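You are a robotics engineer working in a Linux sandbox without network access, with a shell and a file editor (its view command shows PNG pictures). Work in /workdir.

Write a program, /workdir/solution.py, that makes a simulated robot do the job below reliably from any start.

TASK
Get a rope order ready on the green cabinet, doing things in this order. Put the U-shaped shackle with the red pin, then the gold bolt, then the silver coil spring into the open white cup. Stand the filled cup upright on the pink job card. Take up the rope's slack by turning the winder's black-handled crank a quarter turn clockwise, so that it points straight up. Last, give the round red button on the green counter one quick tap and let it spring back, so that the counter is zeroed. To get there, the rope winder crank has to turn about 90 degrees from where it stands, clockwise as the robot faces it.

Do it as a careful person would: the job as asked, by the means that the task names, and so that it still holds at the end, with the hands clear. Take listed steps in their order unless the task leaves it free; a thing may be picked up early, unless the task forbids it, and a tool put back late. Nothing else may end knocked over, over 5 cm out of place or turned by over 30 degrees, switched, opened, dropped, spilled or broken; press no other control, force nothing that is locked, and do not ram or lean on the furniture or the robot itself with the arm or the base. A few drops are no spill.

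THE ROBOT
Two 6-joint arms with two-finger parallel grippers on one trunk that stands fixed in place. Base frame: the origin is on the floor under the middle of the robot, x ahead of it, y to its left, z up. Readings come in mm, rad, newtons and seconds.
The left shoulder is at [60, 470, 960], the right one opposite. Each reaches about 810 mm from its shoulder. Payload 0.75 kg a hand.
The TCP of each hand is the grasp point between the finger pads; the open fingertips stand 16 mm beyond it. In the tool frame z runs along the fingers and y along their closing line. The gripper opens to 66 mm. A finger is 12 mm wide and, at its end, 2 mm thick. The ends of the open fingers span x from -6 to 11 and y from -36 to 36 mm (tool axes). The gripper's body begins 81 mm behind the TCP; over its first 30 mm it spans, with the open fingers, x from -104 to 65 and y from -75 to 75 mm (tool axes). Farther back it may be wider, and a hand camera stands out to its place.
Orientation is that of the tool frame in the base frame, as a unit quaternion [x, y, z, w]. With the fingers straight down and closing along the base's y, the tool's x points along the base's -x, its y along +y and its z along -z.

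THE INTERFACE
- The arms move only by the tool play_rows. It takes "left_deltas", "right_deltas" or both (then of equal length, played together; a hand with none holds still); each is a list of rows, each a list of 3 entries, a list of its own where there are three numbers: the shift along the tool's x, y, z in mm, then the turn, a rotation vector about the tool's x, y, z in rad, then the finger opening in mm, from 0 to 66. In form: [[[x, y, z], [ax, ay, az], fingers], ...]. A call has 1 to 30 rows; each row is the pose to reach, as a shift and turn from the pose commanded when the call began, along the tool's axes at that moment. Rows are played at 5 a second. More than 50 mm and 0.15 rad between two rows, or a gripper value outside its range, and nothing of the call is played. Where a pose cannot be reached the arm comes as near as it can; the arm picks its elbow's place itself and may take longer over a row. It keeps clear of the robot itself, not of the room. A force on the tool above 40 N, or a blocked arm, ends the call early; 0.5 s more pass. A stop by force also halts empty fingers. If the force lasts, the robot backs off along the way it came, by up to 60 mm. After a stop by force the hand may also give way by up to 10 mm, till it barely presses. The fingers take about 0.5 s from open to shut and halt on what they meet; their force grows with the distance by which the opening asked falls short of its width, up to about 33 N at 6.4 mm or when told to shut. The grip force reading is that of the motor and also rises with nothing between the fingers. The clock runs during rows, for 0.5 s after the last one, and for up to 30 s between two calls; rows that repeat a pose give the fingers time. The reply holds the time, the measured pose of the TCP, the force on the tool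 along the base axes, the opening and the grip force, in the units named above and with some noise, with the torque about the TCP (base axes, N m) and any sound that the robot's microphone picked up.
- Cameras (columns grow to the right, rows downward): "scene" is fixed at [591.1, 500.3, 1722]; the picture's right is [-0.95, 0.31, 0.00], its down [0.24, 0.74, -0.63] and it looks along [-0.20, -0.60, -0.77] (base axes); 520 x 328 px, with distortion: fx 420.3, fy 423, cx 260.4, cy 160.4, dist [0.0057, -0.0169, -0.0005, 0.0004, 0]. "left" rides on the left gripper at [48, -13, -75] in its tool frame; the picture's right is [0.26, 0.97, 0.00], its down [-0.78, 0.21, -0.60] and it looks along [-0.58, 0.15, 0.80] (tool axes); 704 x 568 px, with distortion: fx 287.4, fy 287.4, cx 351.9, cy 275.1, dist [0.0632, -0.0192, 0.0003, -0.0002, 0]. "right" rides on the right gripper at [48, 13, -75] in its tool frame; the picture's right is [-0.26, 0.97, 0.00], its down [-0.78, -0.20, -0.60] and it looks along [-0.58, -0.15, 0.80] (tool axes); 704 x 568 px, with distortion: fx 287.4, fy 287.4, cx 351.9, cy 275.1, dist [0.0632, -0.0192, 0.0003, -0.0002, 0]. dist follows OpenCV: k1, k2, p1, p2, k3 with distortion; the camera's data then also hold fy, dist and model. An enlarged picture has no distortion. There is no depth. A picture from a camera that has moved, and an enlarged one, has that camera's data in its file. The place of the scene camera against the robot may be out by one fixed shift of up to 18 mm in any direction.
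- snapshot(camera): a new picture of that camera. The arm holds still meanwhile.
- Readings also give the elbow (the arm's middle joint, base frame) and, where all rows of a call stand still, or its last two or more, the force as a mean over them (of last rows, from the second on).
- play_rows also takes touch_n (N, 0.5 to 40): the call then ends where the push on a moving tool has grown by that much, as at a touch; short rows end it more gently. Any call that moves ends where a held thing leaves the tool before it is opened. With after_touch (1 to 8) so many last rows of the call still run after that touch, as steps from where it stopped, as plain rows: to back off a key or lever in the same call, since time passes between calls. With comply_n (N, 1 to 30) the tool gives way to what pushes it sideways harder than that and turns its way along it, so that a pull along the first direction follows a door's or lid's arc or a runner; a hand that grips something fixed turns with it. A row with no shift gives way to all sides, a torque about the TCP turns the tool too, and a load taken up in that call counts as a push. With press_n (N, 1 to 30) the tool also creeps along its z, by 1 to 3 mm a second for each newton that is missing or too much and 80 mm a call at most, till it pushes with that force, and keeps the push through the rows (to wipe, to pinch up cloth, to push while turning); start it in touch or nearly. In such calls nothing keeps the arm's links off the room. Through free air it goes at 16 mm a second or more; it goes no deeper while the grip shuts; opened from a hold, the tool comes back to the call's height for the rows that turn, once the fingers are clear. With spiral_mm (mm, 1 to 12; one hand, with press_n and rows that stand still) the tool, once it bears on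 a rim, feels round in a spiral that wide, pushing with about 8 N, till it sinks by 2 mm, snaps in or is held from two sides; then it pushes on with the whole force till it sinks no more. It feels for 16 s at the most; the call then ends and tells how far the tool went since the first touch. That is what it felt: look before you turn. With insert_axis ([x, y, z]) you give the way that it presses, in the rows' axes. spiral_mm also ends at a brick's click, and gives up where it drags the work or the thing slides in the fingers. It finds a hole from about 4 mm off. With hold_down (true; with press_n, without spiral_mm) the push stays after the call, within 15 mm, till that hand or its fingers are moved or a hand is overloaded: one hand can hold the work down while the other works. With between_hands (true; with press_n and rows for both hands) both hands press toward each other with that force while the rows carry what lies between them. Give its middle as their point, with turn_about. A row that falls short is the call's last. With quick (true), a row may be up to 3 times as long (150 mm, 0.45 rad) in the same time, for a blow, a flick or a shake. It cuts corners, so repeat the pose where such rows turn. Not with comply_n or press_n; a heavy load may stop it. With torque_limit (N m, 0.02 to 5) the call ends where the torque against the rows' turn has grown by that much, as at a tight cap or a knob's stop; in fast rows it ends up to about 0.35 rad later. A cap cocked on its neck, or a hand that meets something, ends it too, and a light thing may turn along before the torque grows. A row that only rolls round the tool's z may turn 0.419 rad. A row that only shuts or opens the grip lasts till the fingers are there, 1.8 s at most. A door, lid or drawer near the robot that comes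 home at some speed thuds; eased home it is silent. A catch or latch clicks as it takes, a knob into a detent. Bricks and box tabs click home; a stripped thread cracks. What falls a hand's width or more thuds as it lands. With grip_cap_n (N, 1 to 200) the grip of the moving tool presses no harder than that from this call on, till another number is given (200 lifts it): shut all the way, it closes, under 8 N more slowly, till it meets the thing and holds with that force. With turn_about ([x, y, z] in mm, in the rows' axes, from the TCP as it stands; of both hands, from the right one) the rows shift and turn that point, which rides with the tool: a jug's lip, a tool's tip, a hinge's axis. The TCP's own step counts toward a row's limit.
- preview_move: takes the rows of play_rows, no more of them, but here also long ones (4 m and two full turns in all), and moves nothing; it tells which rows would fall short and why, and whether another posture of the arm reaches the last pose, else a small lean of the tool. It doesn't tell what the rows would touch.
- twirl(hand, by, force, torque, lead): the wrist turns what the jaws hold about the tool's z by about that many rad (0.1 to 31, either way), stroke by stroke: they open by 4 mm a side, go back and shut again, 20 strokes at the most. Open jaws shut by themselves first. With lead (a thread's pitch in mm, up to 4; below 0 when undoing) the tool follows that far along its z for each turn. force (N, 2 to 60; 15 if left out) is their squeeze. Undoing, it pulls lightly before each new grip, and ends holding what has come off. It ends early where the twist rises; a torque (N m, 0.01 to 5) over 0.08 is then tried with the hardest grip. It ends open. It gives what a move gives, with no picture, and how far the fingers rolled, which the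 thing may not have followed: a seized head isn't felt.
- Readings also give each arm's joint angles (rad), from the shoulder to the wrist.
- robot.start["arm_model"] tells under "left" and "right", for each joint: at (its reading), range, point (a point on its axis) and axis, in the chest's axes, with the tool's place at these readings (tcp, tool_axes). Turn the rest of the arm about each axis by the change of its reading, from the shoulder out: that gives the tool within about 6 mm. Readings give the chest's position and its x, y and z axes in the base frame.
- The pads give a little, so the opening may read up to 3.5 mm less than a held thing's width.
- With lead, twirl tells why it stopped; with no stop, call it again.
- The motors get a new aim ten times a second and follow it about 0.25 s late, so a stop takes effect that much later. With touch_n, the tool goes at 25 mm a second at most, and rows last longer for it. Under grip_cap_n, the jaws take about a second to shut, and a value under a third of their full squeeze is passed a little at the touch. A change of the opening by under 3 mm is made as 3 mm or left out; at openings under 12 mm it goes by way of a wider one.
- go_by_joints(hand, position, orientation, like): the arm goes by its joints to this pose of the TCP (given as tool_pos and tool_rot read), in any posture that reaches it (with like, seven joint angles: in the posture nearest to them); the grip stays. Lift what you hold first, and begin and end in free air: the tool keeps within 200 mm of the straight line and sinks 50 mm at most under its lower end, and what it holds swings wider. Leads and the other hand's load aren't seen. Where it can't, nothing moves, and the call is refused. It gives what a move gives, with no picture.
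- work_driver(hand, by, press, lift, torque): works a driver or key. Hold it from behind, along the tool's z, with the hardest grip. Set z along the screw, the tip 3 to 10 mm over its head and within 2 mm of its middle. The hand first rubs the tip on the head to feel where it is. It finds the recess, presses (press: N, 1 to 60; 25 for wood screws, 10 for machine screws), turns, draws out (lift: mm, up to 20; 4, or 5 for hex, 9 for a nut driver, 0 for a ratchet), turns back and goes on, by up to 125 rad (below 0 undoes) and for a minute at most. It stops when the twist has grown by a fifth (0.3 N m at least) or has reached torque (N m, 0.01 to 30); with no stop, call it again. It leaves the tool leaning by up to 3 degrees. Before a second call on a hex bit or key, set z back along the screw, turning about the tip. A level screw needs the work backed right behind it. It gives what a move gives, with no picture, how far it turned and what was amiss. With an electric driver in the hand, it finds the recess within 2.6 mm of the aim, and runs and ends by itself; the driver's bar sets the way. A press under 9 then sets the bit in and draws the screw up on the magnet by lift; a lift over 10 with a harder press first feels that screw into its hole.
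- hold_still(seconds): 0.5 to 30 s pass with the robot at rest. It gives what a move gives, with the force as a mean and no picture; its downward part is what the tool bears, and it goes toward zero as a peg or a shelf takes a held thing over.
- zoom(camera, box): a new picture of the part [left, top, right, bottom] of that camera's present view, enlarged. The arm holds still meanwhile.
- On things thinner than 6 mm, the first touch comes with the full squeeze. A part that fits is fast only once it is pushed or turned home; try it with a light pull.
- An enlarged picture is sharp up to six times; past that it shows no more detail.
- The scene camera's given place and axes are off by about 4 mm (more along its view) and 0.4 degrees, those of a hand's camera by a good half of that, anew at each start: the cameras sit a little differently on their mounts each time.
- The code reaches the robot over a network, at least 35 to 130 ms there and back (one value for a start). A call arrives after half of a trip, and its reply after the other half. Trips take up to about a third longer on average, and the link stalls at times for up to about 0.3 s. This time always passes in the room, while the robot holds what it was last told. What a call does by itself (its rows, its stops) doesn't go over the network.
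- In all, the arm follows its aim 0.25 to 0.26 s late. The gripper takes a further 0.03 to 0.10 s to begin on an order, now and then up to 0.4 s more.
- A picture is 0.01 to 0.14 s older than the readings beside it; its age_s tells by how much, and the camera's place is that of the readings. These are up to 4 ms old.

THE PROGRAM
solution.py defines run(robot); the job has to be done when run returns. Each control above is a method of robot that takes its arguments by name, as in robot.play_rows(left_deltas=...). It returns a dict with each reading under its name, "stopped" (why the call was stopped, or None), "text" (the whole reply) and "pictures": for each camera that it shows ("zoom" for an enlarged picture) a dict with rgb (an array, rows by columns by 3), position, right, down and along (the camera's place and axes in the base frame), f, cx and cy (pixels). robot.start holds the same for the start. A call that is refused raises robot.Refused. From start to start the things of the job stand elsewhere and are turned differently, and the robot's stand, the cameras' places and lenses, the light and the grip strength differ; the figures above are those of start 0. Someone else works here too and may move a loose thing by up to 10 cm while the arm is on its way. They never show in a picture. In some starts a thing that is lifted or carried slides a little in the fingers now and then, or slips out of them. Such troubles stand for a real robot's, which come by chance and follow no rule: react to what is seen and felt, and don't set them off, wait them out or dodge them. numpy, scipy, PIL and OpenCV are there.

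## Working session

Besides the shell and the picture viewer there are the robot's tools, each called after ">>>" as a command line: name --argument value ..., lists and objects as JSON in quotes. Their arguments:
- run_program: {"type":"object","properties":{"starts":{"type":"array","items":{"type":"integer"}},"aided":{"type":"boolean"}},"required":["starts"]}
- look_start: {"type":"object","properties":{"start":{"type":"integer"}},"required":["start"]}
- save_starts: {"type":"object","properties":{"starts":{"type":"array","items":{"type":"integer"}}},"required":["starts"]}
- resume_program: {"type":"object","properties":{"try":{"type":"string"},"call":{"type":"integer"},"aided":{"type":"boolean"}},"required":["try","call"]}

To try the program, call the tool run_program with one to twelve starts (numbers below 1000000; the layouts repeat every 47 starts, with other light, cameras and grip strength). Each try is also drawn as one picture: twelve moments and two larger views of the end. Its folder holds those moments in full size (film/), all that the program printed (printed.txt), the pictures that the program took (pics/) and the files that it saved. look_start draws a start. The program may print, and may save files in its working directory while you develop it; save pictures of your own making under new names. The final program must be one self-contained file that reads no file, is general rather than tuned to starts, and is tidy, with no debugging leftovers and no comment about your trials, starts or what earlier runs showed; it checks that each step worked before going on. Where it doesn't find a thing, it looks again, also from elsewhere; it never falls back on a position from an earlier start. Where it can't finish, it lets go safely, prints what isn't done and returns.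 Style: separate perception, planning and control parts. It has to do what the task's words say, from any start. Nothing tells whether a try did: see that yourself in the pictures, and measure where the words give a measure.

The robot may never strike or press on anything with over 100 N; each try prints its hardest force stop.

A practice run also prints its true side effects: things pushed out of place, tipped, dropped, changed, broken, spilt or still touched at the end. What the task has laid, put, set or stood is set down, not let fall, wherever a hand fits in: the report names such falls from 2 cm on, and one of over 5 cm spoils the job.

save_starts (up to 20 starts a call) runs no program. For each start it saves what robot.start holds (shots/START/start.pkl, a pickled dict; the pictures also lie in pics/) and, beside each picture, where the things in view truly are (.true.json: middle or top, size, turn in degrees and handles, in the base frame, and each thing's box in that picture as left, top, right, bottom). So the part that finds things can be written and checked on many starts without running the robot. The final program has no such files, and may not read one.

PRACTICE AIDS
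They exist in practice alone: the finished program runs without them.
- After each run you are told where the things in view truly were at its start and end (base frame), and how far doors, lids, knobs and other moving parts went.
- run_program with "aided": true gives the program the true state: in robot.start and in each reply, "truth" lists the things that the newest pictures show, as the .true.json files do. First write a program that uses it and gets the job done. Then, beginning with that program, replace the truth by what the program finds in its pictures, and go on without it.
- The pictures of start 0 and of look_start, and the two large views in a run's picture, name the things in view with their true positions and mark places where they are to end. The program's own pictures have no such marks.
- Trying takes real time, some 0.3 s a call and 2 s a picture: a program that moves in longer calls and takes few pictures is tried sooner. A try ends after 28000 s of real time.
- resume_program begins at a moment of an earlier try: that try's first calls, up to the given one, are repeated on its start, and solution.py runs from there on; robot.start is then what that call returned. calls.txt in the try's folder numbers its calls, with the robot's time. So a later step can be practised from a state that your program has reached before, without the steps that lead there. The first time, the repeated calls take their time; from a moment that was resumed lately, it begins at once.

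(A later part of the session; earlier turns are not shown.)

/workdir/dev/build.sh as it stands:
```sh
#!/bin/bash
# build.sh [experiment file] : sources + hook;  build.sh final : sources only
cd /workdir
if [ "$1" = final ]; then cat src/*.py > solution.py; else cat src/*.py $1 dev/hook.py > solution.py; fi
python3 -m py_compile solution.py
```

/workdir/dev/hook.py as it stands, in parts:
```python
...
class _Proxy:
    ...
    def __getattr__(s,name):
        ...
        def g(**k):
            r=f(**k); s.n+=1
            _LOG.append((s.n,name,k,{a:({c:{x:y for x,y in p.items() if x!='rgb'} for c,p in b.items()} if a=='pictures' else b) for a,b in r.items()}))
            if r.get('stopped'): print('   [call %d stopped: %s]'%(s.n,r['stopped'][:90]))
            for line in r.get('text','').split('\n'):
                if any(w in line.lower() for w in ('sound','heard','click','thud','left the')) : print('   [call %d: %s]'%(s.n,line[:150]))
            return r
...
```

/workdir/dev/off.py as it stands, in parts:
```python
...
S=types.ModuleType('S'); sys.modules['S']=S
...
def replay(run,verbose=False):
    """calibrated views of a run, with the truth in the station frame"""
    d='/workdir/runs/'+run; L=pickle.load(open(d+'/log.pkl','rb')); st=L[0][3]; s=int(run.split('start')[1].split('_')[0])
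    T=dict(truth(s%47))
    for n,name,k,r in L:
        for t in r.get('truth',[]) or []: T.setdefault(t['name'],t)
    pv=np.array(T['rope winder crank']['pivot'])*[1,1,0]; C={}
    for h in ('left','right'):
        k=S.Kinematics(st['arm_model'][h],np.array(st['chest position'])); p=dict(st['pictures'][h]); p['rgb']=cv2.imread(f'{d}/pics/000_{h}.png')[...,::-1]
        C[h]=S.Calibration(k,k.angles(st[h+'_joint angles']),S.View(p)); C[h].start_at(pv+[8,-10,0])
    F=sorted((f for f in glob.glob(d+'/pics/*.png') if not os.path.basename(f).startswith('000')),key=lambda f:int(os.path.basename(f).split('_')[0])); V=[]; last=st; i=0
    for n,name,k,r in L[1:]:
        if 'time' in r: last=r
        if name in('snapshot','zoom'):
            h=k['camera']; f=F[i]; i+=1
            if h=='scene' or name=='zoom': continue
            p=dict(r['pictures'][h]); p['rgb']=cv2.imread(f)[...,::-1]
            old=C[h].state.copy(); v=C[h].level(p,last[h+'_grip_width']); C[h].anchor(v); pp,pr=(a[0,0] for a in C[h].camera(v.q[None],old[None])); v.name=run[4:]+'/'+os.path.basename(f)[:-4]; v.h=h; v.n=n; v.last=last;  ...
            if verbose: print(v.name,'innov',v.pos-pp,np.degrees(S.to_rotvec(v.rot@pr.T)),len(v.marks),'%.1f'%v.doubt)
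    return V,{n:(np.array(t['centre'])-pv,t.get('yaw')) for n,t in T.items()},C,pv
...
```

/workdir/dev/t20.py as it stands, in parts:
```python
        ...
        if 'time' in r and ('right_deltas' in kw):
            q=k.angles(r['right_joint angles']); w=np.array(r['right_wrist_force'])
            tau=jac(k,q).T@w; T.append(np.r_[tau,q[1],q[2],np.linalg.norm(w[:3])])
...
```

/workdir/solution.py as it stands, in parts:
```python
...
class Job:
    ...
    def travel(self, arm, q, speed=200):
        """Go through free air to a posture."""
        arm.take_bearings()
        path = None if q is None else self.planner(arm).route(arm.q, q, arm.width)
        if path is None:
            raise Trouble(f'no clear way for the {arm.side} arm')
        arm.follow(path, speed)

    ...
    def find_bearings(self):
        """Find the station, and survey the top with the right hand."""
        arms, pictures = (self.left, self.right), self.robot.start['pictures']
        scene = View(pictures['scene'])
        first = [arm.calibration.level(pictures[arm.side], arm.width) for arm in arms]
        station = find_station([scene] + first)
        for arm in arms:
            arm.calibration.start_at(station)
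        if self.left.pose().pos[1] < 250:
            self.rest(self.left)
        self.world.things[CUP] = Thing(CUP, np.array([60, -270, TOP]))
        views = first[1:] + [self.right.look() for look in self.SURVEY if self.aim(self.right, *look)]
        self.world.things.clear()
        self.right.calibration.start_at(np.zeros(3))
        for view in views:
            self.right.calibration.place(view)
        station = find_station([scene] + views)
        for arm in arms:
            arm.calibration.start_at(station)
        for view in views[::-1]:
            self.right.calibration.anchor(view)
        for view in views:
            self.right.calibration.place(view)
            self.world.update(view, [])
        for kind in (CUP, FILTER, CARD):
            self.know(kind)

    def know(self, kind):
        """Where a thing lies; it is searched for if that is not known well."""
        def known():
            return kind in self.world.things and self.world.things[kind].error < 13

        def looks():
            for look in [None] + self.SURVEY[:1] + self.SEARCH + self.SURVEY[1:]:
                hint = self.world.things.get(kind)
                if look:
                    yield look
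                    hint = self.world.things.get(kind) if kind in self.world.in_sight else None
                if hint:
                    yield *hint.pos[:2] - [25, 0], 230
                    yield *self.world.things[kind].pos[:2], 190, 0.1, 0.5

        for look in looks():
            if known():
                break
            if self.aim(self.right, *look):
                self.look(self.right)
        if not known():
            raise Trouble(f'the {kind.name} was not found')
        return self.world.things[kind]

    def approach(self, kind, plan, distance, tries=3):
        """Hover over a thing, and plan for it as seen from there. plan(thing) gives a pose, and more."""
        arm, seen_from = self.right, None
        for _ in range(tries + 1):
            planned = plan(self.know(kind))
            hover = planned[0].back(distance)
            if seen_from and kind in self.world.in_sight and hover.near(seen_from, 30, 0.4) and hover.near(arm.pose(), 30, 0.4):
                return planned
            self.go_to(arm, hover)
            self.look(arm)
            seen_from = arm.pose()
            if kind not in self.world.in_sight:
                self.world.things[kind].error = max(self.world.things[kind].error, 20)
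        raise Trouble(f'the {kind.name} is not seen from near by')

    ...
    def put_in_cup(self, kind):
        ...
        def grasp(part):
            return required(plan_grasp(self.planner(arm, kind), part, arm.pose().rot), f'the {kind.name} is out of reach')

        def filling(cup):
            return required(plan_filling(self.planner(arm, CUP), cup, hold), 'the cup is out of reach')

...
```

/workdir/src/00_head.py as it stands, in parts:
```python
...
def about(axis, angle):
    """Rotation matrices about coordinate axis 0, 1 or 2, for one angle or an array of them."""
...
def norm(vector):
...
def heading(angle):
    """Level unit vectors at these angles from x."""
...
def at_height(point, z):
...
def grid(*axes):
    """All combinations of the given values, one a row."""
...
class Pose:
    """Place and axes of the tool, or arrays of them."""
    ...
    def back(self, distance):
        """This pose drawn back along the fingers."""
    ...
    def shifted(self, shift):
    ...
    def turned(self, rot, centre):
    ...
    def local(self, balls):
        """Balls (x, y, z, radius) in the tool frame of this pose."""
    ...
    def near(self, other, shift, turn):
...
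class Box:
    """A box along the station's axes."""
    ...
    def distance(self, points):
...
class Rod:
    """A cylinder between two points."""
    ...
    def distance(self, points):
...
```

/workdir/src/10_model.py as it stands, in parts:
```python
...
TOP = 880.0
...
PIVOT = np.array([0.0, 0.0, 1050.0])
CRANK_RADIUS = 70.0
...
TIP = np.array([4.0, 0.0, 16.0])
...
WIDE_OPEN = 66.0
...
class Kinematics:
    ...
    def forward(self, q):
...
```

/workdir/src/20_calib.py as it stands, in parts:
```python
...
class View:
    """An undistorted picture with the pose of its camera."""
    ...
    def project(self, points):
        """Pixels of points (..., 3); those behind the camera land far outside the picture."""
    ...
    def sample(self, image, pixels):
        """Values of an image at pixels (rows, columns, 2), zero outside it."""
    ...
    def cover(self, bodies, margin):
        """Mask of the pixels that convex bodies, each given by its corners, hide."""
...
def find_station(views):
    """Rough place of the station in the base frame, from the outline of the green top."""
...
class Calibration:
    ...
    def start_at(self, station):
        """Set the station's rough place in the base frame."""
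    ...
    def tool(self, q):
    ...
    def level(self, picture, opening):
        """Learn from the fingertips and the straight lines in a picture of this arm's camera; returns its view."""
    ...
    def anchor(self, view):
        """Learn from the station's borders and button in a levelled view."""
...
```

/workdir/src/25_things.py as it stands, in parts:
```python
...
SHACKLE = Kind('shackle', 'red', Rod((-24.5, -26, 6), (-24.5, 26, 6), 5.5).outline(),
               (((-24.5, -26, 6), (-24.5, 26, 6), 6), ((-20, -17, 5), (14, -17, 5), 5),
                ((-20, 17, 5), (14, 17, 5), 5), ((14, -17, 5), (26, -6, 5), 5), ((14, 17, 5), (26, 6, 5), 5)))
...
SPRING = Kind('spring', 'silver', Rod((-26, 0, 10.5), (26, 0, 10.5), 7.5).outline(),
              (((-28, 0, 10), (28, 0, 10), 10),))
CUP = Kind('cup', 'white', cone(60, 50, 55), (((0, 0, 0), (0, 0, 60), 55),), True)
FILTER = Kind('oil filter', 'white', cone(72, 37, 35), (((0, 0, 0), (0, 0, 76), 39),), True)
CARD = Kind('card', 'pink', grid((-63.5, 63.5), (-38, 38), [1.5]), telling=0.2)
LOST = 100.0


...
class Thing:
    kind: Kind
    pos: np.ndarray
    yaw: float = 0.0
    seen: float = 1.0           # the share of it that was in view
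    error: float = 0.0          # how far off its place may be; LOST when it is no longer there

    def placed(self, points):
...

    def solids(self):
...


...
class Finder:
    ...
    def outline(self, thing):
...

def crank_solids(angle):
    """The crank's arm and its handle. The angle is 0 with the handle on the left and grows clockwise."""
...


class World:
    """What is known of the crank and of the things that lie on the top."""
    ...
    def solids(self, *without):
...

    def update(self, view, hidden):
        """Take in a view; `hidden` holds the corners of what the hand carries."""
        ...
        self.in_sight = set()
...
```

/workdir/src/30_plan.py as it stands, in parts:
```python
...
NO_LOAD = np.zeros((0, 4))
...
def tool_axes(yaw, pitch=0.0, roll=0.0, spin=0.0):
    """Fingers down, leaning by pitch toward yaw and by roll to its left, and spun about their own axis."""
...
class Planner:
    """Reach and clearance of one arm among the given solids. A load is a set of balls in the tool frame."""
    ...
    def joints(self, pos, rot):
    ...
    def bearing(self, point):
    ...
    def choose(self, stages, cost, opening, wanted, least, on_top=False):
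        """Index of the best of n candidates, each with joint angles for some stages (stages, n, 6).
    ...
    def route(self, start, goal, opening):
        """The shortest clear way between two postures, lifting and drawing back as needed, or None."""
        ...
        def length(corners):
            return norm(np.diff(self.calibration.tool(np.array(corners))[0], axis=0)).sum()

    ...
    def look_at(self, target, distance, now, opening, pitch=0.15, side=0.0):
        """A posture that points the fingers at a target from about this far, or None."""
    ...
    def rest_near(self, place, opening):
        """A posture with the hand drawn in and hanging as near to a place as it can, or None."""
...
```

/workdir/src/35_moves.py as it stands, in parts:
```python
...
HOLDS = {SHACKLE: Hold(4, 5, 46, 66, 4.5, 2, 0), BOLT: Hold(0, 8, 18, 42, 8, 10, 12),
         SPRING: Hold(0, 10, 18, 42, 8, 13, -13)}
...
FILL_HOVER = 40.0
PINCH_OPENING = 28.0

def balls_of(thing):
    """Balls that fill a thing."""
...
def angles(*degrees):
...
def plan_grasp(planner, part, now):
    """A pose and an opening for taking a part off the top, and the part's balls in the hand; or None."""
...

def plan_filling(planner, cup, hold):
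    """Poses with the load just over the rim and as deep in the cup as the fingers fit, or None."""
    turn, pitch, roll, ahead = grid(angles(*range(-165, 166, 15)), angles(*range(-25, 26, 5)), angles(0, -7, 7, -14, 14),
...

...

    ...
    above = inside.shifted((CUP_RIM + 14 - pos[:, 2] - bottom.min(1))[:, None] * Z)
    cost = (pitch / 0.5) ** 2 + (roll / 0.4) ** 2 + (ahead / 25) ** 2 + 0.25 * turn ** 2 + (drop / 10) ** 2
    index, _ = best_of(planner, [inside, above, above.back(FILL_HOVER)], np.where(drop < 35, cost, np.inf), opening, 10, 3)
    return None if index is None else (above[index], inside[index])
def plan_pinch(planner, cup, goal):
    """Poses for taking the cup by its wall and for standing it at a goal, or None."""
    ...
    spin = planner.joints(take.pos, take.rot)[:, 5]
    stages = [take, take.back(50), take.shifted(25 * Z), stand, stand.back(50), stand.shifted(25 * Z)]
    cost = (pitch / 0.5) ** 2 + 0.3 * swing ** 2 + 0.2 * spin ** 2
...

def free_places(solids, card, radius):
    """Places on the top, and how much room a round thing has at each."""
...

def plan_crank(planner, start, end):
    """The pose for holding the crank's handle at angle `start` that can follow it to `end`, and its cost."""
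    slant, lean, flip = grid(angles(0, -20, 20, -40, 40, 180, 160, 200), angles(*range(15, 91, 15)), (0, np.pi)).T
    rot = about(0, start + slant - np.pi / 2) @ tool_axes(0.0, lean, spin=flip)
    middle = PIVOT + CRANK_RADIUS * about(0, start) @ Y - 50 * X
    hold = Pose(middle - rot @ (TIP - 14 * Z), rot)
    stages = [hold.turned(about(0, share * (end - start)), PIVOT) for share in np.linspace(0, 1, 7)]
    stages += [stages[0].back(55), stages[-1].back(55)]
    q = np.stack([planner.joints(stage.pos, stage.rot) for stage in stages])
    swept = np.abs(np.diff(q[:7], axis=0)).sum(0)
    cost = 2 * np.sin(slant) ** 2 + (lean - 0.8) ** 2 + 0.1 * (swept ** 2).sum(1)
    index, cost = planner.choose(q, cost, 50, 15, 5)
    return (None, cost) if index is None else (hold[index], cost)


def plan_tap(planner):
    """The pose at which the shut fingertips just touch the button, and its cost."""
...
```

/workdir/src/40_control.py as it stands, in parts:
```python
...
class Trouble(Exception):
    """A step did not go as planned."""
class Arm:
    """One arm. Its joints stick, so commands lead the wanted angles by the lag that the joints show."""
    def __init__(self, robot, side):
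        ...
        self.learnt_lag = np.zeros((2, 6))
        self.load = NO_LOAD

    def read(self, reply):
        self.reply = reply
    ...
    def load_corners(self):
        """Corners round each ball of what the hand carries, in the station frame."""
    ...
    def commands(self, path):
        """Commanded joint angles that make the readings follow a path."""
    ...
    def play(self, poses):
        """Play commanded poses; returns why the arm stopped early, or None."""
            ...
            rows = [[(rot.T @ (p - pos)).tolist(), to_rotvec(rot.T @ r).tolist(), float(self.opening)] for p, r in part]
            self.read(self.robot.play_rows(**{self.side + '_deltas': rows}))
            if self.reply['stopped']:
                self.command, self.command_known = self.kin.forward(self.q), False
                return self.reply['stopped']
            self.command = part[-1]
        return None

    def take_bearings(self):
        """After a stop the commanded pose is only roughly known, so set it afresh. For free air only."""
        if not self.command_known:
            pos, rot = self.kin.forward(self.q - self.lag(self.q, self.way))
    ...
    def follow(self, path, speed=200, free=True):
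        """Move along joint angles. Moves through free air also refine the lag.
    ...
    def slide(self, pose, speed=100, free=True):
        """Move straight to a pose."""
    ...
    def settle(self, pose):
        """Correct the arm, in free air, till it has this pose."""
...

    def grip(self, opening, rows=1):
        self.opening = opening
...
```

View /workdir/view/a.png

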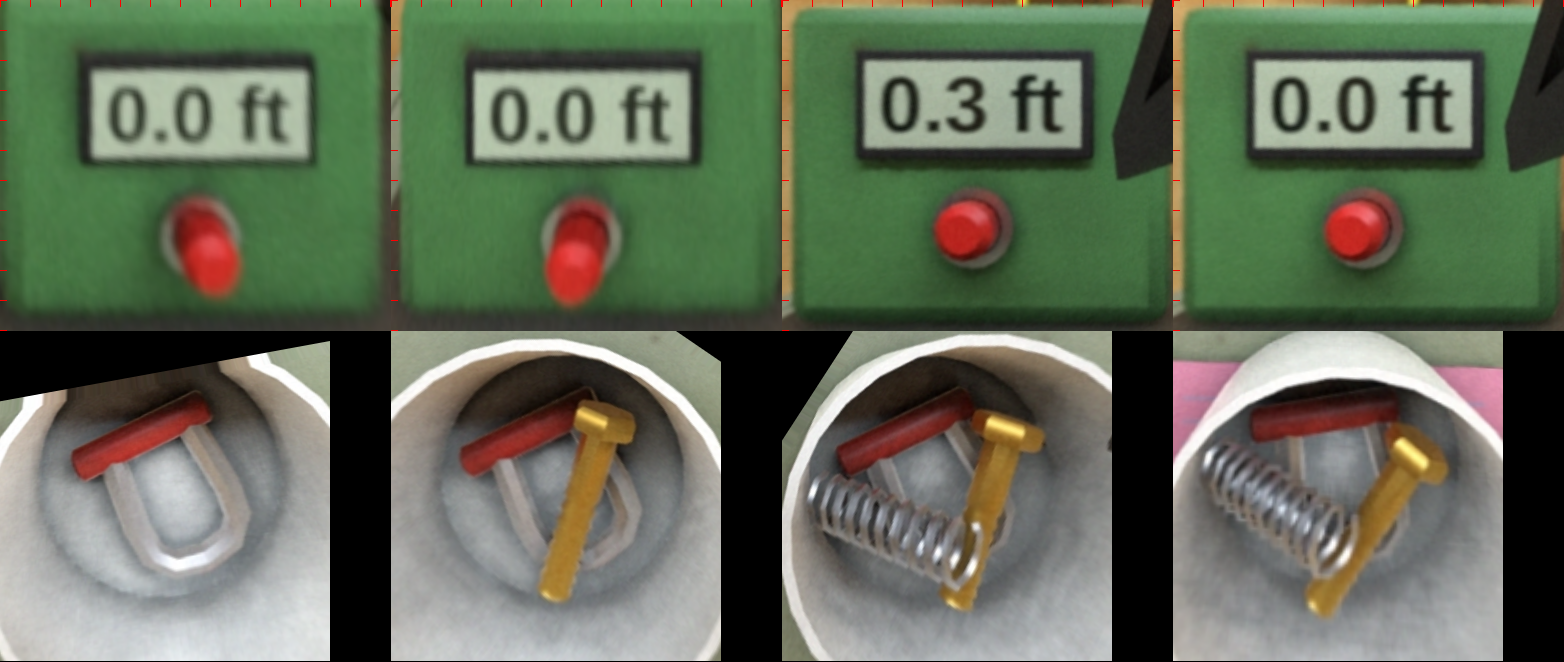

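```bash
cd /workdir && python3 - <<'EOF'
p='src/25_things.py'; s=open(p).read()
s=s.replace("LOST = 100.0\n","# Errors of a thing's place: well known, to be looked at again, and no longer there.\nKNOWN, DOUBTFUL, LOST = 13.0, 25.0, 100.0\n")
s=s.replace("    error: float = 0.0          # how far off its place may be; LOST when it is no longer there","    error: float = 0.0          # how far off its place may be")
s=s.replace('''def crank_solids(angle):''','''def shows_in_cup(view, kind, cup):
    """Whether a part shows in the cup: by its colour, or the spring by its coils."""
    steps = np.arange(-60, 60, 0.5)
    pixels = view.project((cup.pos + grid(steps, steps, [25])).reshape(len(steps), len(steps), 3))
    mouth = view.sample(view.valid & view.cover([Rod(cup.pos + 59 * Z, cup.pos + 60 * Z, 48).outline()], 0), pixels) > 0.99
    red, blue, light = np.moveaxis(view.sample(view.tint, pixels), -1, 0)
    if kind is not SPRING:
        own = (red > 0.55) & (blue > -0.3) if kind is SHACKLE else (red > 0) & (red < 0.7) & (blue < -0.45)
        print('   in cup', kind.name, np.count_nonzero(own & mouth & (light > -1.9)) / 4)
        return np.count_nonzero(own & mouth & (light > -1.9)) / 4 > 100
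    ripple = np.where(mouth, light - cv2.GaussianBlur(light, (0, 0), 4), 0)
    places = grid(steps, steps, [0]).reshape(pixels.shape[:2] + (3,))
    waves = [ripple * np.exp(1j * places @ way) for way in heading(np.arange(0, np.pi, 0.15))]
    print('   in cup', kind.name, '%.3f' % max(np.abs(ndimage.gaussian_filter(wave, 14)).max() for wave in waves))
    return max(np.abs(ndimage.gaussian_filter(wave, 14)).max() for wave in waves) > 0.03


def counter_zeros(view):
    """How many noughts the counter shows: each encloses a tall hole. It reads zero with two."""
    ys, zs = np.arange(222, 150, -0.5), np.arange(989, 959, -0.5)
    display = view.sample(view.rgb[..., 1], view.project(grid([-2], ys, zs).reshape(len(ys), len(zs), 3)))
    holes = ndimage.find_objects(ndimage.label(display > np.percentile(display, [5, 70]).mean())[0])
    return sum(10 < (up.stop - up.start) / 2 < 18 and (across.stop - across.start) / 2 < 10 for across, up in holes)


def crank_angle(view, expected):
    """The angle, near the expected one, at which the crank's black handle shows; or None."""
    def contrast(angle):
        handle = [crank_solids(angle)[1].outline()]
        inside, around = view.cover(handle, 0), view.cover(handle, 7)
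        if not inside.any() or view.valid[inside].mean() < 0.8:
            return 0
        return light[around & ~inside & view.valid].mean() - light[inside & view.valid].mean()

    light = np.clip(view.tint[..., 2], -1.6, -0.4)
    candidates = expected + np.radians(np.arange(-30, 31))
    contrasts = [contrast(angle) for angle in candidates]
    print('   crank', np.degrees(candidates[np.argmax(contrasts)]), '%.2f' % max(contrasts))
    return candidates[np.argmax(contrasts)] if max(contrasts) > 0.4 else None


def crank_solids(angle):''')
s=s.replace('''    def update(self, view, hidden):''','''    def remove(self, kind):
        """A thing no longer lies on the top."""
        self.lying.remove(kind)
        del self.things[kind]

    def add(self, kind, place):
        """A thing has come to lie about here."""
        self.lying.insert(0 if kind is CUP else len(self.lying), kind)
        self.things[kind] = Thing(kind, at_height(place, TOP), error=DOUBTFUL)

    def update(self, view, hidden):''')
open(p,'w').write(s.rstrip('\n')+'\n\n\n')

p='src/30_plan.py'; s=open(p).read()
s=s.replace("return norm(np.diff(self.calibration.tool(np.array(corners))[0], axis=0)).sum()","return norm(np.diff(self.calibration.tool(np.array(corners))[0], axis=0) * [1, 1, 1.5]).sum()")
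open(p,'w').write(s.rstrip('\n')+'\n\n\n')

p='src/35_moves.py'; s=open(p).read()
s=s.replace("PINCH_OPENING = 28.0","PINCH_OPENING = 24.0\nCARRY = 30 * Z")
s=s.replace("take.shifted(25 * Z)","take.shifted(CARRY)").replace("stand.shifted(25 * Z)","stand.shifted(CARRY)")
s=s.replace('''def plan_filling(planner, cup, hold):
    """Poses with the load just over the rim and as deep in the cup as the fingers fit, or None."""''','''def plan_filling(planner, cup, hold, last):
    """Poses with the load just over the rim and as deep in the cup as the fingers fit, or None.

    The load comes to lie alongside the part that went in with the tool's axes `last`, if there is one.
    """''')
s=s.replace("+ 0.25 * turn ** 2 + (drop / 10) ** 2\n","+ 0.8 * turn ** 2 + (drop / 10) ** 2\n    if last is not None:\n        cost += 6 * (1 - rot[..., 1] @ last[:, 1])\n")
a=s.index("def free_places("); b=s.index("def plan_crank(")
s=s[:a]+'''def room_at(planner, places, radius):
    """How much room a round thing has at places on the top."""
    return np.min([solid.distance(places + height * Z) for solid in planner.solids for height in (3, 10, 60)], 0) - radius


def plan_spare_place(planner, card, near, radius):
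    """A free place on the top, within easy reach, off the card and not far from a given one."""
    places = grid(np.arange(-150 + radius, 215 - radius, 8), np.arange(-425 + radius, 100, 8), [TOP])
    room, reach = room_at(planner, places, radius), norm((places - planner.shoulder)[:, :2])
    off_card = Box((-63.5, 63.5), (-38, 38), (-1, 1)).distance((places - card.pos) @ about(2, card.yaw)) - radius
    wants = np.maximum([(reach - 545) / 30, (200 - reach) / 10, (40 - room) / 20, (12 - off_card) / 6], 0)
    return places[np.where(room > 6, (wants ** 2).sum(0) + norm(places - near) / 200, np.inf).argmin()]


def plan_place_on_card(planner, card):
    """The place nearest to the card's middle where the cup has room."""
    places = card.pos + grid(*[np.arange(-18, 19, 3)] * 2, [0])
    return places[(norm(places - card.pos) + 5 * np.maximum(6 - room_at(planner, places, 55), 0)).argmin()]


'''+s[b:]
a=s.index("def plan_crank(")
s=s[:a]+'''def plan_crank(planner, start, end):
    """The pose for holding the crank's handle at angle `start` that can follow it to `end`, and its cost."""
    slant, lean, flip = grid(angles(0, -20, 20, -40, 40, 180, 160, 200), angles(*range(15, 91, 15)), (0, np.pi)).T
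    rot = about(0, start + slant - np.pi / 2) @ tool_axes(0.0, lean, spin=flip)
    middle = PIVOT + CRANK_RADIUS * about(0, start) @ Y - 50 * X
    hold = Pose(middle - rot @ (TIP - 14 * Z), rot)
    stages = [hold.turned(about(0, share * (end - start)), PIVOT) for share in np.linspace(0, 1, 7)]
    stages += [stages[0].back(CRANK_HOVER), stages[-1].back(CRANK_HOVER)]
    q = np.stack([planner.joints(stage.pos, stage.rot) for stage in stages])
    swept = np.abs(np.diff(q[:7], axis=0)).sum(0)
    cost = 2 * np.sin(slant) ** 2 + (lean - 0.8) ** 2 + 0.1 * (swept ** 2).sum(1)
    index, cost = planner.choose(q, cost, CRANK_OPENING, 15, 5)
    return (None, cost) if index is None else (hold[index], cost)


'''+s[s.index("def plan_tap("):]
s=s.replace("CARRY = 30 * Z","CARRY = 30 * Z\nCRANK_OPENING, CRANK_HOVER = 50.0, 85.0")
open(p,'w').write(s)

p='src/40_control.py'; s=open(p).read()
s=s.replace("""        self.load = NO_LOAD

    def read""","""        self.load, self.least_width = NO_LOAD, -1.0
        self.way_out = None     # at close quarters: the pose to draw back to, and the opening that frees the fingers
        self.at_rest = True

    def read""")
s=s.replace('''            self.read(self.robot.play_rows(**{self.side + '_deltas': rows}))
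            if self.reply['stopped']:
                self.command, self.command_known = self.kin.forward(self.q), False
                return self.reply['stopped']
            self.command = part[-1]
        return None
''','''            self.read(self.robot.play_rows(**{self.side + '_deltas': rows}))
            stopped, self.command = self.reply['stopped'], part[-1]
            if stopped:
                self.command, self.command_known = self.kin.forward(self.q), False
            if self.width < self.least_width:
                raise Trouble('what was held slipped out of the fingers')
            if stopped:
                return stopped
        return None
''')
s=s.replace('''    def grip(self, opening, rows=1):''','''    def stroke(self, poses):
        """Go through a few poses without a pause, a fifth of a second for each."""
        path = np.array([self.calibration.joints(pose.pos, pose.rot) for pose in poses])
        return self.play(list(zip(*self.kin.forward(self.commands(path)))))

    def draw_back(self):
        """Leave close quarters."""
        if self.way_out:
            (pose, opening), self.way_out = self.way_out, None
            if not len(self.load) and opening > self.width + 3:
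                self.grip(opening, 2)
            self.slide(pose, free=False)

    def carry(self, load=NO_LOAD, least_width=-1.0):
        """Note what the hand carries, and the width under which it is gone; without arguments, nothing."""
        self.load, self.least_width = load, least_width

    def grip(self, opening, rows=1):''')
open(p,'w').write(s.rstrip('\n')+'\n\n\n')
EOF
cat > src/50_task.py <<'EOF'
# ======================================================================================
# The job
# ======================================================================================
def required(value, complaint):
    if value is None:
        raise Trouble(complaint)
    return value


class Worker:
    """Moving about, looking, and taking up and putting down with the right hand."""
    # Looks that cover the top: x, y, distance, pitch and turn to the side.
    SURVEY = [(-80, -300, 280, 0.1, 0), (90, -330, 280, 0.3, -0.3), (-80, -100, 260, 0.2, 0.3)]
    SEARCH = [(90, -200, 260, 0.3, 0.1), (-140, -380, 200, 0, -0.3), (-140, -220, 200, 0, 0), (-130, -20, 200, 0.2, 0.3),
              (0, -380, 200, 0.1, 0), (0, -200, 200, 0.1, 0), (170, -380, 220, 0.3, -0.2), (-110, 130, 260, 0.6, 0.3)]
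    RESTS = {'left': np.array([-220, 340, 1130]), 'right': np.array([-220, -380, 1130])}

    def __init__(self, robot):
        self.robot, self.world = robot, World()
        self.left, self.right = Arm(robot, 'left'), Arm(robot, 'right')
        self.held = None        # the thing in the right hand as it lay, and the pose and opening that took it

    def other(self, arm):
        return self.left if arm is self.right else self.right

    def planner(self, arm, *without):
        return Planner(arm.calibration, self.world.solids(*without) + self.other(arm).solids(), arm.load)

    def travel(self, arm, q, speed=200):
        """Go through free air to a posture."""
        arm.take_bearings()
        path = required(None if q is None else self.planner(arm).route(arm.q, q, arm.width),
                        f'there is no clear way for the {arm.side} arm')
        arm.at_rest = False
        arm.follow(path, speed)

    def go_to(self, arm, pose, speed=200):
        self.travel(arm, arm.calibration.joints(pose.pos, pose.rot), speed)

    def rest(self, arm):
        if not arm.at_rest:
            self.travel(arm, self.planner(arm).rest_near(self.RESTS[arm.side], arm.width))
            arm.at_rest = True

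    def aim(self, arm, x, y, distance, pitch=0.1, side=0.0, z=TOP):
        """Point the hand's camera at a place, past what the hand carries; False if no posture does."""
        planner, target = self.planner(arm), np.array([x, y, z], float)
        if len(arm.load):
            target += 0.35 * distance * heading(planner.bearing(target))
        else:
            arm.opening = WIDE_OPEN
        q = planner.look_at(target, distance, arm.q, WIDE_OPEN, pitch, side)
        if q is not None:
            self.travel(arm, q)
        return q is not None

    def look(self, arm):
        view = arm.look()
        arm.calibration.anchor(view)
        self.world.update(view, arm.load_corners())
        return view

    def find_bearings(self):
        """Find the station, and survey the top with the right hand."""
        arms, pictures = (self.left, self.right), self.robot.start['pictures']
        scene = View(pictures['scene'])
        first = [arm.calibration.level(pictures[arm.side], WIDE_OPEN) for arm in arms]
        station = find_station([scene] + first)
        for arm in arms:
            arm.calibration.start_at(station)
        self.left.at_rest = self.left.pose().pos[1] > 250
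        self.rest(self.left)
        views = first[1:] + [self.right.look() for look in self.SURVEY if self.aim(self.right, *look)]
        self.right.calibration.start_at(np.zeros(3))
        for view in views:
            self.right.calibration.place(view)
        station = find_station([scene] + views)
        for arm in arms:
            arm.calibration.start_at(station)
        for view in views[::-1]:
            self.right.calibration.anchor(view)
        for view in views:
            self.right.calibration.place(view)
            self.world.update(view, [])
        self.search(FILTER)

    def search(self, kind):
        """A thing as it lies, looked for from place to place if that is not known well; None if it is not found."""
        things = self.world.things

        def known():
            return kind in things and things[kind].error < KNOWN

        def looks():
            for look in [None] + self.SURVEY[:1] + self.SEARCH + self.SURVEY[1:]:
                if look:
                    yield look
                if kind in things and (not look or kind in self.world.in_sight):
                    yield *things[kind].pos[:2] - [25, 0], 230
                    yield *things[kind].pos[:2], 190, 0.1, 0.5

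        for look in looks():
            if known():
                break
            if self.aim(self.right, *look):
                self.look(self.right)
        return things[kind] if known() else None

    def know(self, kind):
        return required(self.search(kind), f'the {kind.name} was not found')

    def approach(self, kind, plan, distance):
        """Hover over a thing, and see that it is still there. plan(thing) gives a pose and more, as is returned."""
        arm, unseen = self.right, None
        for _ in range(5):
            thing = self.know(kind)
            self.go_to(arm, plan(thing)[0].back(distance))
            self.look(arm)
            now = self.world.things[kind]
            hidden_again = unseen is not None and norm(now.pos - unseen) < 10 and now.error < LOST
            if kind not in self.world.in_sight and not hidden_again:
                unseen, now.error = now.pos, max(now.error, DOUBTFUL)
            elif norm(now.pos - thing.pos) < 20 and now.error < KNOWN:
                planned = plan(now)
                if not planned[0].back(distance).near(arm.pose(), 25, 0.3):
                    self.go_to(arm, planned[0].back(distance))
                return planned
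        raise Trouble(f'the {kind.name} is not seen from near by')

    def take(self, kind, pose, opening, load, widths):
        """Reach down, close on a thing and lift it. The grip's width tells whether it is held."""
        arm, thing = self.right, self.world.things[kind]
        thing.error = DOUBTFUL
        arm.opening, arm.way_out = opening, (pose.back(60), opening)
        arm.slide(pose.back(50))
        arm.slide(pose.back(32))
        arm.settle(pose.back(32))
        arm.slide(pose, 50, free=False)
        error = arm.pose().pos - pose.pos
        arm.grip(0, 3)
        print(' take', kind.name, error, arm.width)
        if not widths[0] < arm.width < widths[1]:
            raise Trouble(f'the fingers missed the {kind.name}')
        self.world.remove(kind)
        self.held, arm.way_out = (thing, pose, opening), None
        arm.carry(load, widths[0])
        arm.slide(pose.shifted(CARRY) if kind is CUP else pose.back(45), 60, free=False)

    def give_up_hold(self):
        """Note that what the hand held lies about under it from now on."""
        pose = self.right.pose()
        self.world.add(self.held[0].kind, pose.pos + pose.rot @ self.right.load[:, :3].mean(0))
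        self.held = None
        self.right.carry()

    def put_down(self, pose):
        """Set what the hand holds down on the top, with the tool at this pose, and draw back."""
        arm, opening = self.right, self.held[2]
        self.go_to(arm, pose.shifted(CARRY), 100)
        arm.way_out = (pose.shifted(CARRY), opening)
        arm.slide(pose, 30, free=False)
        self.give_up_hold()
        arm.way_out = (pose.back(60), opening)
        arm.draw_back()

    def let_go(self):
        """After trouble, get the hands clear, and set down what is still held."""
        arm = self.right
        if self.held and arm.width < arm.least_width:
            self.give_up_hold()
        for each in (self.left, arm):
            each.draw_back()
        if self.held:
            thing, pose, _ = self.held
            place = plan_spare_place(self.planner(arm), self.world.things[CARD], thing.pos, 55)
            self.put_down(pose.shifted(place - thing.pos))


class Job(Worker):
    """The steps of the job. Each checks its result, and can be begun again after trouble."""
    EASY_REACH = 600
    UPRIGHT = np.pi / 2

    def __init__(self, robot):
        super().__init__(robot)
        self.last_filling = None
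        self.winder_arm = None
        self.tap_depth = 18.0

    def move_cup(self, goal):
        arm = self.right

        def pinch(cup):
            take, stand = required(plan_pinch(self.planner(arm, CUP), cup, goal), 'the cup is out of reach')
            return take, stand, take.local(balls_of(cup))

        take, stand, load = self.approach(CUP, pinch, 85)
        self.take(CUP, take, PINCH_OPENING, load, (0.6, 9))
        self.put_down(stand)
        self.aim(arm, *goal[:2], 170)

    def bring_cup_near(self):
        """The fingers only fit into the cup from nearly straight above, so it must not stand too far away."""
        cup, card = self.know(CUP), self.know(CARD)
        if norm((cup.pos - self.planner(self.right).shoulder)[:2]) > self.EASY_REACH:
            for kind in HOLDS:
                if kind in self.world.lying:
                    self.search(kind)
            self.move_cup(plan_spare_place(self.planner(self.right, CUP), card, cup.pos, 55))
            self.look(self.right)

    def lies_in_cup(self, kind, view=None):
        """Whether a part that left the fingers near the cup is in it; if so it is no longer sought on the top."""
        arm, part = self.right, self.world.things.get(kind)
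        if part is None or part.error < KNOWN or norm(part.pos - self.know(CUP).pos) > 90:
            return False

        def views():
            if view and CUP in self.world.in_sight:
                yield view
            for shift, side in ((0, 0), (25, 0.6)):
                if self.aim(arm, *self.know(CUP).pos[:2] + [shift, 0], 170, -0.1, side):
                    yield self.look(arm)

        seen = any(shows_in_cup(each, kind, self.world.things[CUP]) for each in views())
        if seen or (norm(part.pos - self.know(CUP).pos) < 45 and not self.search(kind)):
            self.world.remove(kind)
            return True
        return False

    def put_in_cup(self, kind):
        arm, hold = self.right, HOLDS[kind]

        def grasp(part):
            return required(plan_grasp(self.planner(arm, kind), part, arm.pose().rot), f'the {kind.name} is out of reach')

        def filling(cup):
            return required(plan_filling(self.planner(arm, CUP), cup, hold, self.last_filling), 'the cup is out of reach')

        if self.lies_in_cup(kind):
            return
        self.bring_cup_near()
        self.take(kind, *self.approach(kind, grasp, 60), (0.45 * hold.width, hold.width + 9))
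        above, inside = self.approach(CUP, filling, FILL_HOVER)
        arm.slide(above)
        arm.way_out = (above, 0)
        arm.slide(inside, 60, free=False)
        print(' fill', arm.pose().pos - inside.pos, arm.width, '%.2f' % arm.q[2])
        self.release_in_cup(hold)
        self.last_filling = inside.rot if hold.aside else None
        arm.draw_back()
        arm.opening = WIDE_OPEN
        arm.slide(above.back(FILL_HOVER))
        if not self.lies_in_cup(kind, self.look(arm)):
            raise Trouble(f'the {kind.name} did not get into the cup')

    def release_in_cup(self, hold):
        """Open the fingers; where the cup's wall stops them, they close again and try higher up."""
        arm, width = self.right, self.right.width
        self.give_up_hold()
        for _ in range(4):
            arm.grip(width + hold.let_go, 2)
            if arm.width > arm.opening - 1.2:
                return
            print(' wedged', arm.width, arm.opening)
            arm.grip(width, 2)
            arm.slide(arm.pose().shifted(8 * Z), 40, free=False)

    def stand_cup_on_card(self):
        for _ in range(3):
            card, cup = self.know(CARD), self.know(CUP)
            goal = plan_place_on_card(self.planner(self.right, CUP), card)
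            print(' card', cup.pos - card.pos, goal - card.pos)
            if norm(cup.pos - card.pos) < norm(goal - card.pos) + 11:
                return
            self.move_cup(goal)
            self.world.things[CARD].error = DOUBTFUL
            self.look(self.right)
        raise Trouble('the cup does not stand on the card')

    def choose_winder_arm(self):
        """Choose the arm that reaches crank and button best, and let it get its bearings there."""
        def cost(arm):
            planner = Planner(arm.calibration, self.world.solids('crank'))
            return plan_crank(planner, self.world.crank, self.UPRIGHT)[1] + min(plan_tap(planner)[1], 5)

        self.left.calibration.start_at(-self.right.calibration.state[6:9])
        self.change_to(min((self.left, self.right), key=cost))

    def change_to(self, arm):
        self.rest(self.other(arm))
        for look in ((-30, 170, 230, 0.6, 0.0, 920), (-20, 40, 230, 0.6, 0.2, 950)):
            if self.aim(arm, *look):
                self.look(arm)
        self.winder_arm = arm

    def see_crank(self):
        angle = crank_angle(self.look(self.winder_arm), self.world.crank)
        if angle is not None:
            self.world.crank = angle

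    def turn_crank(self):
        def plan():
            return required(plan_crank(self.planner(arm, 'crank'), self.world.crank, self.UPRIGHT)[0],
                            'the crank is out of reach')

        if not self.winder_arm:
            self.choose_winder_arm()
        arm = self.winder_arm
        arm.opening = WIDE_OPEN
        self.go_to(arm, plan().back(CRANK_HOVER))
        self.see_crank()
        if abs(self.world.crank - self.UPRIGHT) > np.radians(5):
            hold = plan()
            if not hold.back(CRANK_HOVER).near(arm.pose(), 25, 0.3):
                self.go_to(arm, hold.back(CRANK_HOVER))
            self.wind(arm, hold)
            arm.opening = WIDE_OPEN
            arm.grip(WIDE_OPEN)
            self.see_crank()
        if abs(self.world.crank - self.UPRIGHT) > np.radians(5):
            raise Trouble('the crank does not point up')

    def wind(self, arm, hold):
        """Take the handle and turn it, further than planned by as much as the hand trails, till it is upright."""
        start = commanded = self.world.crank
        arm.opening, arm.way_out = CRANK_OPENING, (hold.back(CRANK_HOVER), CRANK_OPENING)
        arm.slide(hold.back(55))
        arm.settle(hold.back(55))
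        arm.slide(hold, 50)
        arm.grip(0, 3)
        if not 15 < arm.width < 30:
            raise Trouble('the fingers missed the crank')
        handle = arm.pose().local(np.array([[*crank_solids(start)[1].middle, 0]]))[0, :3]
        try:
            for _ in range(4):
                missing = self.UPRIGHT - self.world.crank
                if abs(missing) < np.radians(1.5) or abs(commanded + missing - self.UPRIGHT) > 0.5:
                    break
                arc = [hold.turned(about(0, a - start), PIVOT) for a in np.linspace(commanded, commanded + missing, 20)]
                arm.follow(np.array([arm.calibration.joints(p.pos, p.rot) for p in arc[1:]]), 70, free=False)
                commanded += missing
                self.feel_crank(arm, handle)
                print(' wound', np.degrees([commanded, self.world.crank]), arm.reply[arm.side + '_wrist_force'])
        finally:
            self.feel_crank(arm, handle)
            arm.way_out = (hold.turned(about(0, self.world.crank - start), PIVOT).back(CRANK_HOVER), CRANK_OPENING)
        arm.slide(arm.pose(), free=False)
        arm.draw_back()

    def feel_crank(self, arm, handle):
        """Take the crank's angle from where the hand holds its handle."""
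        _, y, z = arm.pose().pos + arm.pose().rot @ handle - PIVOT
        self.world.crank = np.arctan2(z, y)

    def tap_button(self):
        if plan_tap(self.planner(self.winder_arm))[0] is None:
            self.change_to(self.other(self.winder_arm))
        arm = self.winder_arm
        touch = required(plan_tap(self.planner(arm))[0], 'the button is out of reach')
        arm.opening = WIDE_OPEN
        self.go_to(arm, touch.back(70))
        before = counter_zeros(self.look(arm))
        arm.opening, arm.way_out = 0, (touch.back(70), 0)
        arm.slide(touch.shifted(-40 * X))
        arm.slide(touch.shifted(-15 * X))
        arm.settle(touch.shifted(-15 * X))
        arm.stroke([touch.shifted(depth * X) for depth in (self.tap_depth, self.tap_depth, -12, -30)])
        clicked = 'click' in arm.reply['text']
        self.tap_depth = min(self.tap_depth + 8, 32)
        arm.draw_back()
        arm.grip(WIDE_OPEN, 2)
        after = counter_zeros(self.look(arm))
        print(' tap', before, clicked, after)
        if not clicked and after < 2:
            raise Trouble('the counter is not zeroed')

    def attempt(self, step, tries):
        """Do a step, clearing the hands and beginning again after trouble. Returns the last trouble, or None."""
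        last = None
        for _ in range(tries):
            try:
                self.let_go()
                return step()
            except (Trouble, self.robot.Refused) as trouble:
                print('Trouble:', trouble)
                last = trouble
        return last

    def finish(self):
        self.rest(self.right)
        self.rest(self.left)


def run(robot):
    job = Job(robot)
    steps = [('find the station', job.find_bearings)]
    steps += [(f'put the {kind.name} into the cup', lambda kind=kind: job.put_in_cup(kind)) for kind in HOLDS]
    steps += [('stand the cup on the card', job.stand_cup_on_card), ('turn the crank up', job.turn_crank),
              ('tap the button', job.tap_button)]
    for number, (_, step) in enumerate(steps):
        if job.attempt(step, 6):
            print('Not done:', '; '.join(name for name, _ in steps[number:]))
            break
    if job.attempt(job.finish, 3):
        print('Not done: draw the hands back')
EOF
python3 - <<'EOF'
p='/workdir/dev/hook.py'; s=open(p).read()
s=s.replace("if any(w in line.lower() for w in ('sound','heard','click','thud','left the')) :","if line.startswith('heard') :").replace("r['stopped'][:90]","r['stopped'][:150]")
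open(p,'w').write(s)
EOF
dev/build.sh; cd dev; cat > t24.py <<'EOF'
from off import *
for v,W,d in views('014_start0'):
    if v.call in (105,108,131,139): print(v.call,S.counter_zeros(v))
    if v.call in (108,111,127): print(v.call,S.crank_angle(v,d['crank']))
    if v.call in (47,66,84,87,101):
        print(v.call,[S.shows_in_cup(v,k,S.Thing(S.CUP,d['after']['cup'][0])) for k in S.HOLDS])
EOF
python3 t24.py
```

```text
   in cup shackle 454.25
   in cup bolt 0.0
   in cup spring 0.065
47 [np.True_, np.False_, np.True_]
   in cup shackle 381.25
   in cup bolt 692.5
   in cup spring 0.049
66 [np.True_, np.True_, np.True_]
   in cup shackle 401.0
   in cup bolt 544.0
   in cup spring 0.071
84 [np.True_, np.True_, np.True_]
   in cup shackle 304.25
   in cup bolt 612.75
   in cup spring 0.051
87 [np.True_, np.True_, np.True_]
   in cup shackle 402.5
   in cup bolt 548.0
   in cup spring 0.067
101 [np.True_, np.True_, np.True_]
105 2
108 2
   crank 1.0 0.37
108 None
   crank 0.0 0.52
111 0.0
   crank 89.0 0.50
127 1.5533430342749532
131 1
139 2
```

```bash
cd /workdir && python3 - <<'EOF'
p='src/25_things.py'; s=open(p).read()
s=s.replace("ripple = np.where(mouth, light - cv2.GaussianBlur(light, (0, 0), 4), 0)","plain = ndimage.binary_erosion(mouth & (red < 0.3) & (blue > -0.2), iterations=3)\n    ripple = np.where(plain, np.clip(light - cv2.GaussianBlur(light, (0, 0), 4), -0.12, 0.12), 0)")
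s=s.replace("gaussian_filter(wave, 14)","gaussian_filter(wave, 16)").replace("light = np.clip(view.tint[..., 2], -1.6, -0.4)","light = np.clip(view.tint[..., 2], -1.4, -0.1)")
open(p,'w').write(s)
EOF
cd dev; python3 t24.py | grep -v "shackle\|bolt"; cd ..; dev/build.sh
```

```text
   in cup spring 0.017
47 [np.True_, np.False_, np.False_]
   in cup spring 0.014
66 [np.True_, np.True_, np.False_]
   in cup spring 0.029
84 [np.True_, np.True_, np.False_]
   in cup spring 0.016
87 [np.True_, np.True_, np.False_]
   in cup spring 0.020
101 [np.True_, np.True_, np.False_]
105 2
108 2
   crank 1.0 0.38
108 None
   crank 0.0 0.74
111 0.0
   crank 89.0 0.72
127 1.5533430342749532
131 1
139 2
```

```bash
cd /workdir/dev && cat > t25.py <<'EOF'
from off import *
from scipy import ndimage
ims=[]
for v,W,d in views('014_start0'):
    if v.call in (47,66,84,87,101):
        cup=S.Thing(S.CUP,d['after']['cup'][0]); steps=np.arange(-60,60,0.5); Z=S.Z
        pixels=v.project((cup.pos+S.grid(steps,steps,[25])).reshape(240,240,3))
        mouth=v.sample(v.valid&v.cover([S.Rod(cup.pos+59*Z,cup.pos+60*Z,48).outline()],0),pixels)>0.99
        red,blue,light=np.moveaxis(v.sample(v.tint,pixels),-1,0)
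        plain=ndimage.binary_erosion(mouth&(red<0.3)&(blue>-0.2),iterations=3)
        r=np.where(plain,np.clip(light-cv2.GaussianBlur(light,(0,0),4),-.12,.12),0)
        pl=S.grid(steps,steps,[0]).reshape(240,240,3); o=[]
        for k in (0.8,1,1.2,1.4,1.7):
            o.append(max(np.abs(ndimage.gaussian_filter(r*np.exp(1j*k*pl@w),10)).max() for w in S.heading(np.arange(0,np.pi,.2))))
        g=ndimage.gaussian_gradient_magnitude(light,1.0)*2
        busy=cv2.GaussianBlur(np.where(plain,g>0.10,0).astype(np.float32),(0,0),10)
        print(v.call,np.array(o)*100,busy.max())
        ims.append(np.vstack([(r*1000+128),np.where(plain,g>0.1,0)*255]).astype(np.uint8))
cv2.imwrite('../view/a.png',np.hstack(ims))
EOF
python3 t25.py
```

```text
47 [3.32 2.89 2.34 1.62 1.25] 0.4291174
66 [3.45 2.93 2.23 1.43 1.44] 0.4666213
84 [3.24 4.88 5.17 4.65 2.06] 0.7464873
87 [2.89 2.96 4.3  3.92 2.78] 0.7156856
101 [2.73 3.89 4.63 4.08 2.62] 0.671822
```

View /workdir/view/a.png

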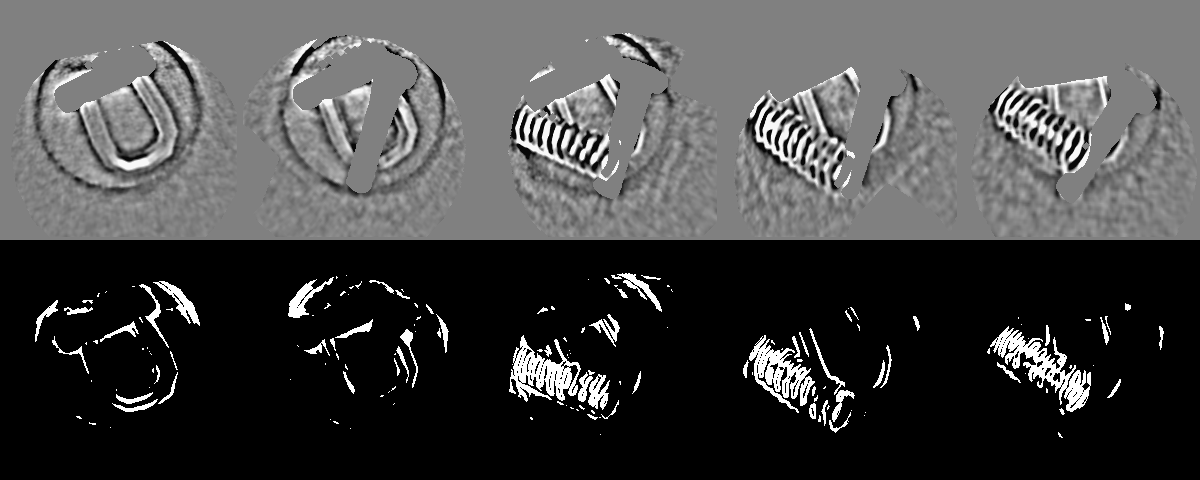

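```bash
cd /workdir && python3 - <<'EOF'
p='src/25_things.py'; s=open(p).read()
a=s.index("    ripple = np.where(plain"); b=s.index("def counter_zeros")
s=s[:a]+'''    rippled = plain & (np.abs(light - cv2.GaussianBlur(light, (0, 0), 3)) > 0.06)
    print('   in cup', kind.name, '%.2f' % ndimage.gaussian_filter(1.0 * rippled, 13).max())
    return ndimage.gaussian_filter(1.0 * rippled, 13).max() > 0.35


'''+s[b:]
open(p,'w').write(s)
EOF
cd dev; python3 t24.py | grep "spring"; cd ..; dev/build.sh
```

```text
   in cup spring 0.26
   in cup spring 0.27
   in cup spring 0.71
   in cup spring 0.71
   in cup spring 0.55
```

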